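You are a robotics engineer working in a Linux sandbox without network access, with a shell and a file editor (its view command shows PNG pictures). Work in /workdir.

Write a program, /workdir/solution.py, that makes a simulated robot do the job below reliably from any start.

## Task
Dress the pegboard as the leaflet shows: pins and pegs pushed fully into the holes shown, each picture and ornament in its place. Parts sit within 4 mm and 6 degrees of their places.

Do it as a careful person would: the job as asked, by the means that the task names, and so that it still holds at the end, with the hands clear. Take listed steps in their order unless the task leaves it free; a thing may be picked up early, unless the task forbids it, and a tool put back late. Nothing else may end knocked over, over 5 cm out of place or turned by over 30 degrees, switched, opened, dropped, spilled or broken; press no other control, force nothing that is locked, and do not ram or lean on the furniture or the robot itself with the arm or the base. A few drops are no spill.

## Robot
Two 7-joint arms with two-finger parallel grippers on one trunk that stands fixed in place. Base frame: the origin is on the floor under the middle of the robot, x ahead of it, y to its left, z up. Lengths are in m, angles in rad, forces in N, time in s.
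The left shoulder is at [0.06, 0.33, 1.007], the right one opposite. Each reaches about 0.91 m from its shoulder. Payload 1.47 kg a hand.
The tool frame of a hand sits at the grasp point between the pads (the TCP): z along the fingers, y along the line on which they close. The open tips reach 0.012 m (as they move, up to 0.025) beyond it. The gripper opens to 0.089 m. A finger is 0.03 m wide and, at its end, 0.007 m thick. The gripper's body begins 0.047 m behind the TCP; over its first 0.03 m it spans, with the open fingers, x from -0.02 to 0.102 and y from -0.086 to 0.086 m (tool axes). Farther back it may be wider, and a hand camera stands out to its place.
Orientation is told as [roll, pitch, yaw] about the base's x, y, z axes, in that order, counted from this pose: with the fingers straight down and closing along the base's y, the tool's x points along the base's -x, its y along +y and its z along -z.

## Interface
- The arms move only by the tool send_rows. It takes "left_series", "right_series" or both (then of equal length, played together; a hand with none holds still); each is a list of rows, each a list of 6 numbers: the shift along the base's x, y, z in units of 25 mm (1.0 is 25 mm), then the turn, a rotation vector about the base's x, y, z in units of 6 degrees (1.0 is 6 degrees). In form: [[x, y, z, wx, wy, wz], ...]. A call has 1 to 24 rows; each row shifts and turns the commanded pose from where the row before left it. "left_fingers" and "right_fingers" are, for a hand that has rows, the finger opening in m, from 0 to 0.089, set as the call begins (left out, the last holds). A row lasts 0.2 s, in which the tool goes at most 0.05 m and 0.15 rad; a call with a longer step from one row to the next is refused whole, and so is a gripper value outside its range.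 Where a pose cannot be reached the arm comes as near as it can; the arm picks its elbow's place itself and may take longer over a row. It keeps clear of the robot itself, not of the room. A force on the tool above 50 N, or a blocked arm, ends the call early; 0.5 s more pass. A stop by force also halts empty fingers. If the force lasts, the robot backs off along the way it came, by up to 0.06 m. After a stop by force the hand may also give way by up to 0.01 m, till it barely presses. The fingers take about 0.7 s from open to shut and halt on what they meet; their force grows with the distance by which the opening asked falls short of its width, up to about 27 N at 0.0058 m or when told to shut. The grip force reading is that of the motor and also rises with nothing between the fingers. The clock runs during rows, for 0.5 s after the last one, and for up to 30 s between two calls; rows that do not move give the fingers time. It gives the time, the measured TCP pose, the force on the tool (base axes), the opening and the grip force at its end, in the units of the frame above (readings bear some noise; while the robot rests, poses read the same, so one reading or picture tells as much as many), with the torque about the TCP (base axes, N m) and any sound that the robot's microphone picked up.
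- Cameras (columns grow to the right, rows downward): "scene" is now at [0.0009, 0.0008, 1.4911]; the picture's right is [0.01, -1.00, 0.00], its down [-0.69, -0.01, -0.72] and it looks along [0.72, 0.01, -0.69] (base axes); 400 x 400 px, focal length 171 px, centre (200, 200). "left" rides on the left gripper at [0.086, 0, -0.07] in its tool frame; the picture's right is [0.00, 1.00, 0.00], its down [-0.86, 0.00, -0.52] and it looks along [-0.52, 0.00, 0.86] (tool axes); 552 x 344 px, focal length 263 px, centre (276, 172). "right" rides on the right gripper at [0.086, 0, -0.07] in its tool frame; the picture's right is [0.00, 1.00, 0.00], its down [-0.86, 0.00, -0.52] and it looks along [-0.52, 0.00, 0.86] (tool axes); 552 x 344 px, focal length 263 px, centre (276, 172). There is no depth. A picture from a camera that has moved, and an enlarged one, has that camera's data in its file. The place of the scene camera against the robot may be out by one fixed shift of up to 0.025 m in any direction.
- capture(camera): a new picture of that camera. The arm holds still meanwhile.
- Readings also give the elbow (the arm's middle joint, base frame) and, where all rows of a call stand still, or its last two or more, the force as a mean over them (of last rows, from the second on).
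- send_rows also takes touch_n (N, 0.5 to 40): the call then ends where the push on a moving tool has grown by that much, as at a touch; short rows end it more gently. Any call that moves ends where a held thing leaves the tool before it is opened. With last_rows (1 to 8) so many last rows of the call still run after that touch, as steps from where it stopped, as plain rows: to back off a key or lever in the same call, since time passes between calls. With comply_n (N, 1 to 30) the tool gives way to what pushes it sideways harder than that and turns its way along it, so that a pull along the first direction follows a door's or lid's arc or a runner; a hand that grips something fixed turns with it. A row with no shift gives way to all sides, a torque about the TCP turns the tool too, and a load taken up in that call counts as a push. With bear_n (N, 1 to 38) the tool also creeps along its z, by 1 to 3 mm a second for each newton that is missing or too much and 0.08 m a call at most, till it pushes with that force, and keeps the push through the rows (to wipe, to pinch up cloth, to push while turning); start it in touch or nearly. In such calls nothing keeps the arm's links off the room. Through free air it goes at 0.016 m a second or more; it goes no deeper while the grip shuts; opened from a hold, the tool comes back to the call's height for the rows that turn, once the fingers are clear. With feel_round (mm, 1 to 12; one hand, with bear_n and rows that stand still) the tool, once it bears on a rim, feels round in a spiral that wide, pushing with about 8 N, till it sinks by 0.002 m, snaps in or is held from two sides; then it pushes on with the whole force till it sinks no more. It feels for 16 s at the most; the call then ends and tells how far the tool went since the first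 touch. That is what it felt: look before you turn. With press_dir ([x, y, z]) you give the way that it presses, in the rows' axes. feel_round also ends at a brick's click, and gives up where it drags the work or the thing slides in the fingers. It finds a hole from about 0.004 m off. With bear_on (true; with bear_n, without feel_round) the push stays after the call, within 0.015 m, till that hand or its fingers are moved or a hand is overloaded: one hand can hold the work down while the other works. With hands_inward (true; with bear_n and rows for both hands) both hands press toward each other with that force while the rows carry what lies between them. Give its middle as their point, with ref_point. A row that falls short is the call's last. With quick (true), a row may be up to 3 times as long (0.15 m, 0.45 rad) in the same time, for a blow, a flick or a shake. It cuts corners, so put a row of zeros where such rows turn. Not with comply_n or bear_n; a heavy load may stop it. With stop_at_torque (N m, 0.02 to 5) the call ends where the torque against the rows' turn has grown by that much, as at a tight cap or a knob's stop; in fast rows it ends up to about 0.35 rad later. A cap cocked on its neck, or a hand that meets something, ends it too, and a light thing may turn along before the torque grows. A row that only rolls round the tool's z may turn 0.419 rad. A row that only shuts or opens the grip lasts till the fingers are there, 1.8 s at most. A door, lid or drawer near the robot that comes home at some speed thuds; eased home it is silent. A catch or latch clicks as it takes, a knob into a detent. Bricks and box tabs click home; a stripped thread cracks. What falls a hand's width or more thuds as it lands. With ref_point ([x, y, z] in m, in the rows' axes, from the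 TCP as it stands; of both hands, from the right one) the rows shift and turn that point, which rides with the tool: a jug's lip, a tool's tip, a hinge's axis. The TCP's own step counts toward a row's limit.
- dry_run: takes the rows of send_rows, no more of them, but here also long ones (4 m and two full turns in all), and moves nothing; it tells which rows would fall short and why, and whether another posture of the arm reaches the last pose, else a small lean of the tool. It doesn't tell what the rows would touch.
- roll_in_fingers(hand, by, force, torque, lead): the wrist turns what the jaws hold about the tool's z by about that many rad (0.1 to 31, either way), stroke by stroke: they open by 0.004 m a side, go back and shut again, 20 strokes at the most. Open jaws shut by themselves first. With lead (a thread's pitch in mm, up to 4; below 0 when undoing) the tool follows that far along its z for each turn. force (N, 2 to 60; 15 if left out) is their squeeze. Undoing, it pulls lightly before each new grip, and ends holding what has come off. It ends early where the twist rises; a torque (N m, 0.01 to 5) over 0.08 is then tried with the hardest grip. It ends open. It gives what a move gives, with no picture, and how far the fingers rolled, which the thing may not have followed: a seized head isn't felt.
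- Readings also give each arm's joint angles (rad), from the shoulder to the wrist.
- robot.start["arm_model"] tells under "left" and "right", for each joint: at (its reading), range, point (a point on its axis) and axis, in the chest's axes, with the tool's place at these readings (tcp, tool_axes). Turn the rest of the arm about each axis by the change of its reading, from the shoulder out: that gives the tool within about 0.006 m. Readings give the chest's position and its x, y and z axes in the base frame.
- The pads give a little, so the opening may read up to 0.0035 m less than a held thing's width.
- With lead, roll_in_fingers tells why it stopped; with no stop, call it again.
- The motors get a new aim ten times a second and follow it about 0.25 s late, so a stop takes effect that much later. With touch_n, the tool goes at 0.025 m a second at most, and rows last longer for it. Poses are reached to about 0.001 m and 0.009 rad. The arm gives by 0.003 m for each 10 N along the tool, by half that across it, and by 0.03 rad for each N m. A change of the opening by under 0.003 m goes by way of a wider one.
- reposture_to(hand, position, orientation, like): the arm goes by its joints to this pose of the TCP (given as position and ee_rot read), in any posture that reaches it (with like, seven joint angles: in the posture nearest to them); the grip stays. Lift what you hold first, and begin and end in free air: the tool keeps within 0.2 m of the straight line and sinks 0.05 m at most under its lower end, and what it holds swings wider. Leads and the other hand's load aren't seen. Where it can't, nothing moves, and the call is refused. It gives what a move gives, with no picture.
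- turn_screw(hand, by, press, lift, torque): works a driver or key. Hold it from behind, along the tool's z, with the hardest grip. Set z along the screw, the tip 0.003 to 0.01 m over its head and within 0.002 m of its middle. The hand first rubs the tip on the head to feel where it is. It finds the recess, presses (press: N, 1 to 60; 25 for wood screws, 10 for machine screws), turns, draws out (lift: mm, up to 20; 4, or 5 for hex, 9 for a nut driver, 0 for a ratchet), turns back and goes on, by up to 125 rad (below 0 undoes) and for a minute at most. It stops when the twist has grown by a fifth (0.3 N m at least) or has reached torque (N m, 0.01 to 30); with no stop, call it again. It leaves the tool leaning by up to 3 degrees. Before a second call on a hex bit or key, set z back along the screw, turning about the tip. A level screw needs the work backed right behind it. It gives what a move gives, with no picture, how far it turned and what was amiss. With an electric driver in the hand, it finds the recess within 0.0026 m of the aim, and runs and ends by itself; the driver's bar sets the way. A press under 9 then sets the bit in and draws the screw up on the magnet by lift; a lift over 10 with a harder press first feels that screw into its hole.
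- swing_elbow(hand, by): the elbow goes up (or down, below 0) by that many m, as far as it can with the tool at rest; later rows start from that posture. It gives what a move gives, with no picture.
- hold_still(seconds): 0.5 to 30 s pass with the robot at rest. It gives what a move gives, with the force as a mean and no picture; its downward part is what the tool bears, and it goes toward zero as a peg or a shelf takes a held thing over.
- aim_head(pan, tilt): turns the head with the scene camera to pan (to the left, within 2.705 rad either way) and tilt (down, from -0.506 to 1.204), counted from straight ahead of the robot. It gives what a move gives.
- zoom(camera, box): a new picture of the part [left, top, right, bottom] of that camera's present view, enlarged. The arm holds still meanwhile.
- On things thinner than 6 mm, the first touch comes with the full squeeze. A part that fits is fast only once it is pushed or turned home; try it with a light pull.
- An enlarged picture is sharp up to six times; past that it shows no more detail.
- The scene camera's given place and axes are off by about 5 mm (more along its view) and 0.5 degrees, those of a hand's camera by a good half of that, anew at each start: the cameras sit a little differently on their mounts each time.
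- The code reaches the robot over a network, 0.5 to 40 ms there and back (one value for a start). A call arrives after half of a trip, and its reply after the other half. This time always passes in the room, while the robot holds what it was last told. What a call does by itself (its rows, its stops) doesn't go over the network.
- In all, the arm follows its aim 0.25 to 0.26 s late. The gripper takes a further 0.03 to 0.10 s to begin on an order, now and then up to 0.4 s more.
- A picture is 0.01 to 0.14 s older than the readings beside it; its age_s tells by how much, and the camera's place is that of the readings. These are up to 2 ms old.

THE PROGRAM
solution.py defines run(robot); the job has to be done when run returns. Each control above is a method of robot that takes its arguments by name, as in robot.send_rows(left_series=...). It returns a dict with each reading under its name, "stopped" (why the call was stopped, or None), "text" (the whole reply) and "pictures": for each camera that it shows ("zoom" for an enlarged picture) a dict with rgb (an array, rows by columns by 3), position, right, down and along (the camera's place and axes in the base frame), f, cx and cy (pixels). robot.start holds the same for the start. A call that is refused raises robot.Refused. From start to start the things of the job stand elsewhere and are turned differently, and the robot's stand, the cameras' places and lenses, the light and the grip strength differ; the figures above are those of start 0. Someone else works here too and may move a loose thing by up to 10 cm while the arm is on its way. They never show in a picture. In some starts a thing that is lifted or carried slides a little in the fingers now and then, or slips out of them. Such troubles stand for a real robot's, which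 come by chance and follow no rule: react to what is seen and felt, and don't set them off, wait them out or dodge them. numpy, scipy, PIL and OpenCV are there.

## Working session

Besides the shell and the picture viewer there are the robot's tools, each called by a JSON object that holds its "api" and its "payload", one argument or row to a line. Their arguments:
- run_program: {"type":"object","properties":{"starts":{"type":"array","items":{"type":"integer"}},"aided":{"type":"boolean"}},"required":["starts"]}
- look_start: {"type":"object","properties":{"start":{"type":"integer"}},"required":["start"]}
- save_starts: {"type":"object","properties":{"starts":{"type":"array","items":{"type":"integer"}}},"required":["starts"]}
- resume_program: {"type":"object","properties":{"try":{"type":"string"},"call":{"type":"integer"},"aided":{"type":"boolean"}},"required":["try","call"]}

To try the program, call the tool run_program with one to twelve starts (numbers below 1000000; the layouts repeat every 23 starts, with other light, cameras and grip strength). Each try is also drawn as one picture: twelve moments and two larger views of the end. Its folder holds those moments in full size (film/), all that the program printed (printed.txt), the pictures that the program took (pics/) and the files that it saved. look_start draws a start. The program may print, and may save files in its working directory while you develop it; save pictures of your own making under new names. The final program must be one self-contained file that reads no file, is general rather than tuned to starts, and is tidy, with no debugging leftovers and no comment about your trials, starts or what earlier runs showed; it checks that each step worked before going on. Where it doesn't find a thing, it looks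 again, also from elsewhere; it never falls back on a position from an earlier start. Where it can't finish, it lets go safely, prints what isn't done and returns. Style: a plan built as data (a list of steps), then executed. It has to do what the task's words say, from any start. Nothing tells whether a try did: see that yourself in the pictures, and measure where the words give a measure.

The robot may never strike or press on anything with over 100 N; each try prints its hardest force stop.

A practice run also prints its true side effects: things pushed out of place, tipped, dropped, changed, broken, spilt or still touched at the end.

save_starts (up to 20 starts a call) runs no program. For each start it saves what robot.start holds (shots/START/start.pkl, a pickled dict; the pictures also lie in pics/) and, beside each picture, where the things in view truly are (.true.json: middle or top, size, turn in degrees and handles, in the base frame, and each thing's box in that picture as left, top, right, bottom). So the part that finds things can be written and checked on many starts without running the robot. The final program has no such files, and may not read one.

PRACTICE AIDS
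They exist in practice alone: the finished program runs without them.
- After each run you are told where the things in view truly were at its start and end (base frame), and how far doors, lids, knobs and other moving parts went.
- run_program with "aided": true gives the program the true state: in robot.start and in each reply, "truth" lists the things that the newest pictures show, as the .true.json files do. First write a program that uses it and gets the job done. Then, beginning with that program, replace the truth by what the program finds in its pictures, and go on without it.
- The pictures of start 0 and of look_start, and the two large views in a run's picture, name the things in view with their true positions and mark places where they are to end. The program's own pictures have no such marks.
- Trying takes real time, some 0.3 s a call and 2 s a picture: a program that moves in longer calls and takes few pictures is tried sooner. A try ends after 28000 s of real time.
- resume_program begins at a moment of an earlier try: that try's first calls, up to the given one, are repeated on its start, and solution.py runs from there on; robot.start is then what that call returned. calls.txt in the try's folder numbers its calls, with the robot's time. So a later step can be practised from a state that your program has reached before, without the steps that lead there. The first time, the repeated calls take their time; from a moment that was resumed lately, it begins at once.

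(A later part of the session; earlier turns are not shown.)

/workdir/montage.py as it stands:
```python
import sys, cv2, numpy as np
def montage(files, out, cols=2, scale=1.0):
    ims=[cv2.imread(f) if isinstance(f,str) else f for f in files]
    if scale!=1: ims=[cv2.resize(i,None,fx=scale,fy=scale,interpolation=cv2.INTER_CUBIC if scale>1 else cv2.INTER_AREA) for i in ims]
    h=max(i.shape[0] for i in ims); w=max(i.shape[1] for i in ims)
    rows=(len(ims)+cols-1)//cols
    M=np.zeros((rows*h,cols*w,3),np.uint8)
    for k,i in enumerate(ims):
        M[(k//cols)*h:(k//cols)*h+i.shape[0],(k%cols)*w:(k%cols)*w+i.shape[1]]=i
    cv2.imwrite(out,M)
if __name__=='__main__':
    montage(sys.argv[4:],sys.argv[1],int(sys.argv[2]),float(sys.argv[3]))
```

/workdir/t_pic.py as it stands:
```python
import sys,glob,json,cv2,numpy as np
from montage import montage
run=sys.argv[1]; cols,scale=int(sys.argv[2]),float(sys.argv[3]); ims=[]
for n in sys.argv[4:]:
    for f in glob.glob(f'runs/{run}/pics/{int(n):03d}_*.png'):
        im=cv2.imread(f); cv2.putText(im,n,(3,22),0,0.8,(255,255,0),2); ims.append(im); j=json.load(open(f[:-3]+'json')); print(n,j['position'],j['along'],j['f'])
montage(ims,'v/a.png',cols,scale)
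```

```bash
cd /workdir && cmp solution.py v/final_037.py && echo "file is the one that was run" && grep -nE "open\(|pickle|truth|imwrite|imread|np\.save|np\.load" solution.py; grep -n "print(" solution.py
python - <<'E'
import glob, cv2, numpy as np
ims=[]
for r in ['037_start128','037_start129','037_start130','037_start131','038_start132','038_start133']:
    im=cv2.imread(f'runs/{r}/film.png')[400:600,960:1280][55:145,90:230]
    im=cv2.resize(im,None,fx=3,fy=3,interpolation=cv2.INTER_CUBIC); cv2.putText(im,r[-3:],(3,22),0,0.8,(255,255,0),2); ims.append(im)
cv2.imwrite('v/ends.png',np.vstack([np.hstack(ims[:3]),np.hstack(ims[3:])]))
E
ls runs/037_start127/pics | grep png | sort -n | awk -F_ '$1>=250 && $1<=345' | tr '\n' ' '
python t_pic.py 037_start127 3 0.75 $(ls runs/037_start127/pics | grep zoom.png | sort -n | awk -F_ '$1>=280 && $1<=345 {print $1+0}' | head -12) | cut -c1-120
```

```text
file is the one that was run
2187:                print(f"Beginning again: {setback}.")
2202:            print(f"Beginning again: {setback}.")
2282:        print(f"Giving up: {setback}.")
2286:            print(f"Not done: {step.action} the {step.kind} at {step.y:+.3f} m left, {step.z:+.3f} m up on the board.")
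251_zoom.png 252_zoom.png 255_zoom.png 256_zoom.png 264_left.png 277_zoom.png 278_zoom.png 284_zoom.png 285_zoom.png 288_zoom.png 289_zoom.png 296_zoom.png 297_zoom.png 298_zoom.png 299_zoom.png 303_left.png 306_left.png 312_right.png 316_right.png 322_zoom.png 323_zoom.png 332_zoom.png 333_zoom.png 339_zoom.png 340_zoom.png 341_zoom.png 342_zoom.png 284 [0.6647, 0.2126, 1.0156] [0.9999, 0.0103, 0.014] 854.1
285 [0.6315, -0.0451, 1.1751] [0.429, 0.7769, -0.4608] 1580.6
288 [0.6125, 0.2246, 1.044] [0.9999, 0.0106, 0.0135] 1350.2
289 [0.6314, -0.045, 1.1752] [0.4289, 0.777, -0.4608] 1580.6
296 [0.0076, -0.0001, 1.5033] [0.7972, -0.001, -0.6038] 764.7
297 [0.0076, -0.0001, 1.5033] [0.7972, -0.001, -0.6038] 968.1
298 [0.0076, -0.0001, 1.5033] [0.7972, -0.001, -0.6038] 969.4
299 [0.0076, -0.0001, 1.5033] [0.7972, -0.001, -0.6038] 762.3
322 [0.6362, 0.3367, 1.0082] [0.353, -0.6389, -0.6836] 1170.8
323 [0.6379, -0.204, 1.0086] [0.3542, 0.6392, -0.6826] 1193.9
332 [0.6364, 0.3363, 0.9487] [0.4721, -0.7073, -0.5262] 897.6
333 [0.6377, -0.2038, 0.947] [0.4728, 0.7096, -0.5225] 913.5
```

View /workdir/v/ends.png

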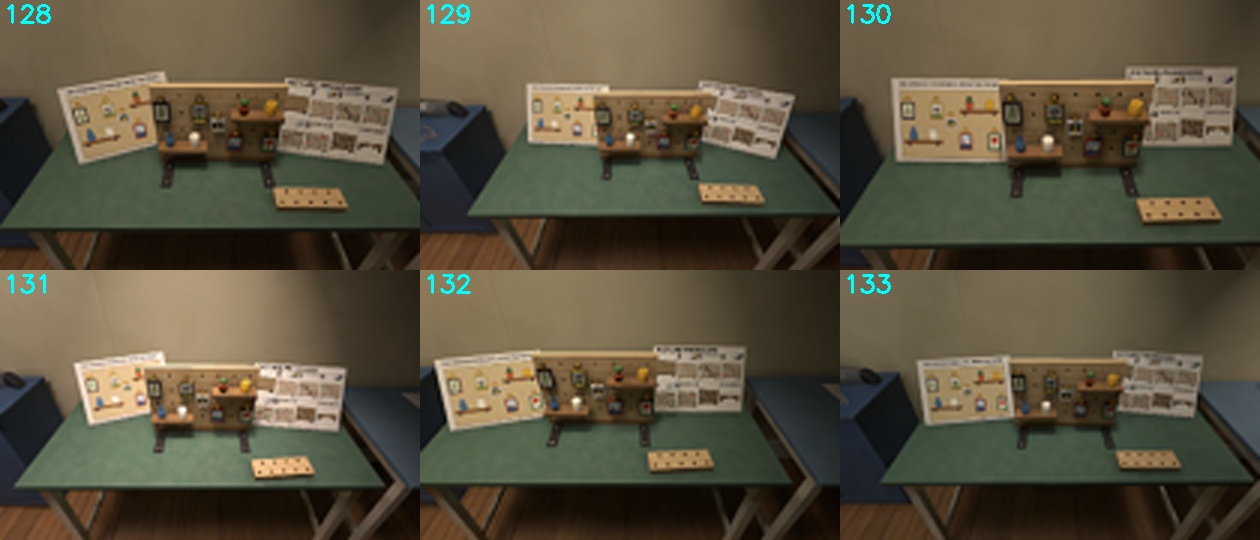

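View /workdir/v/a.png

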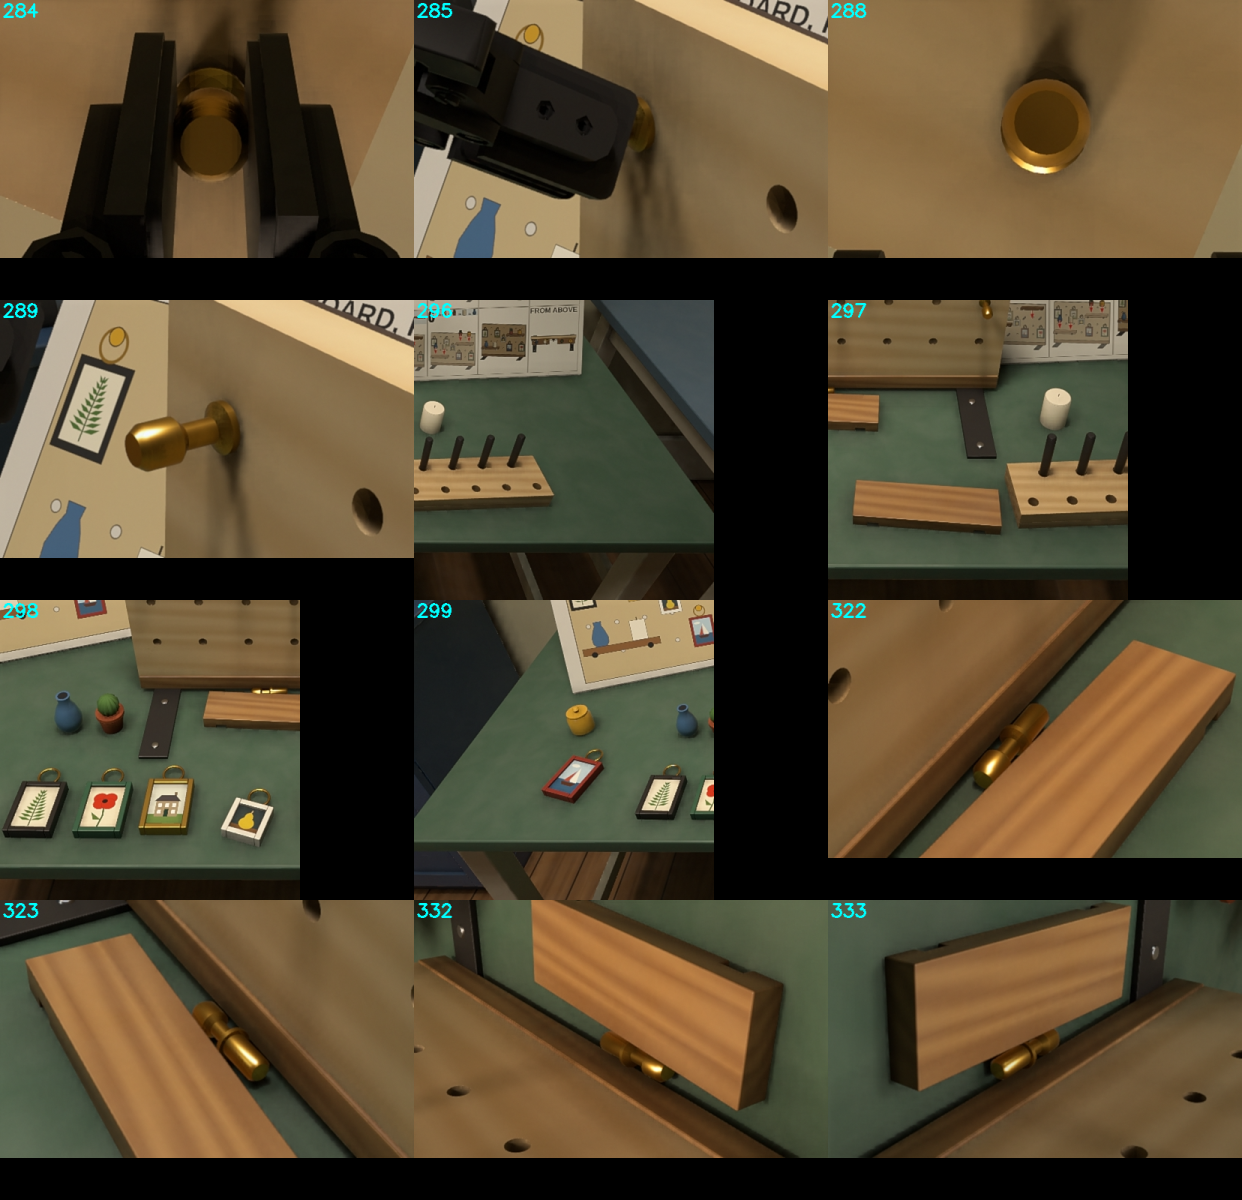

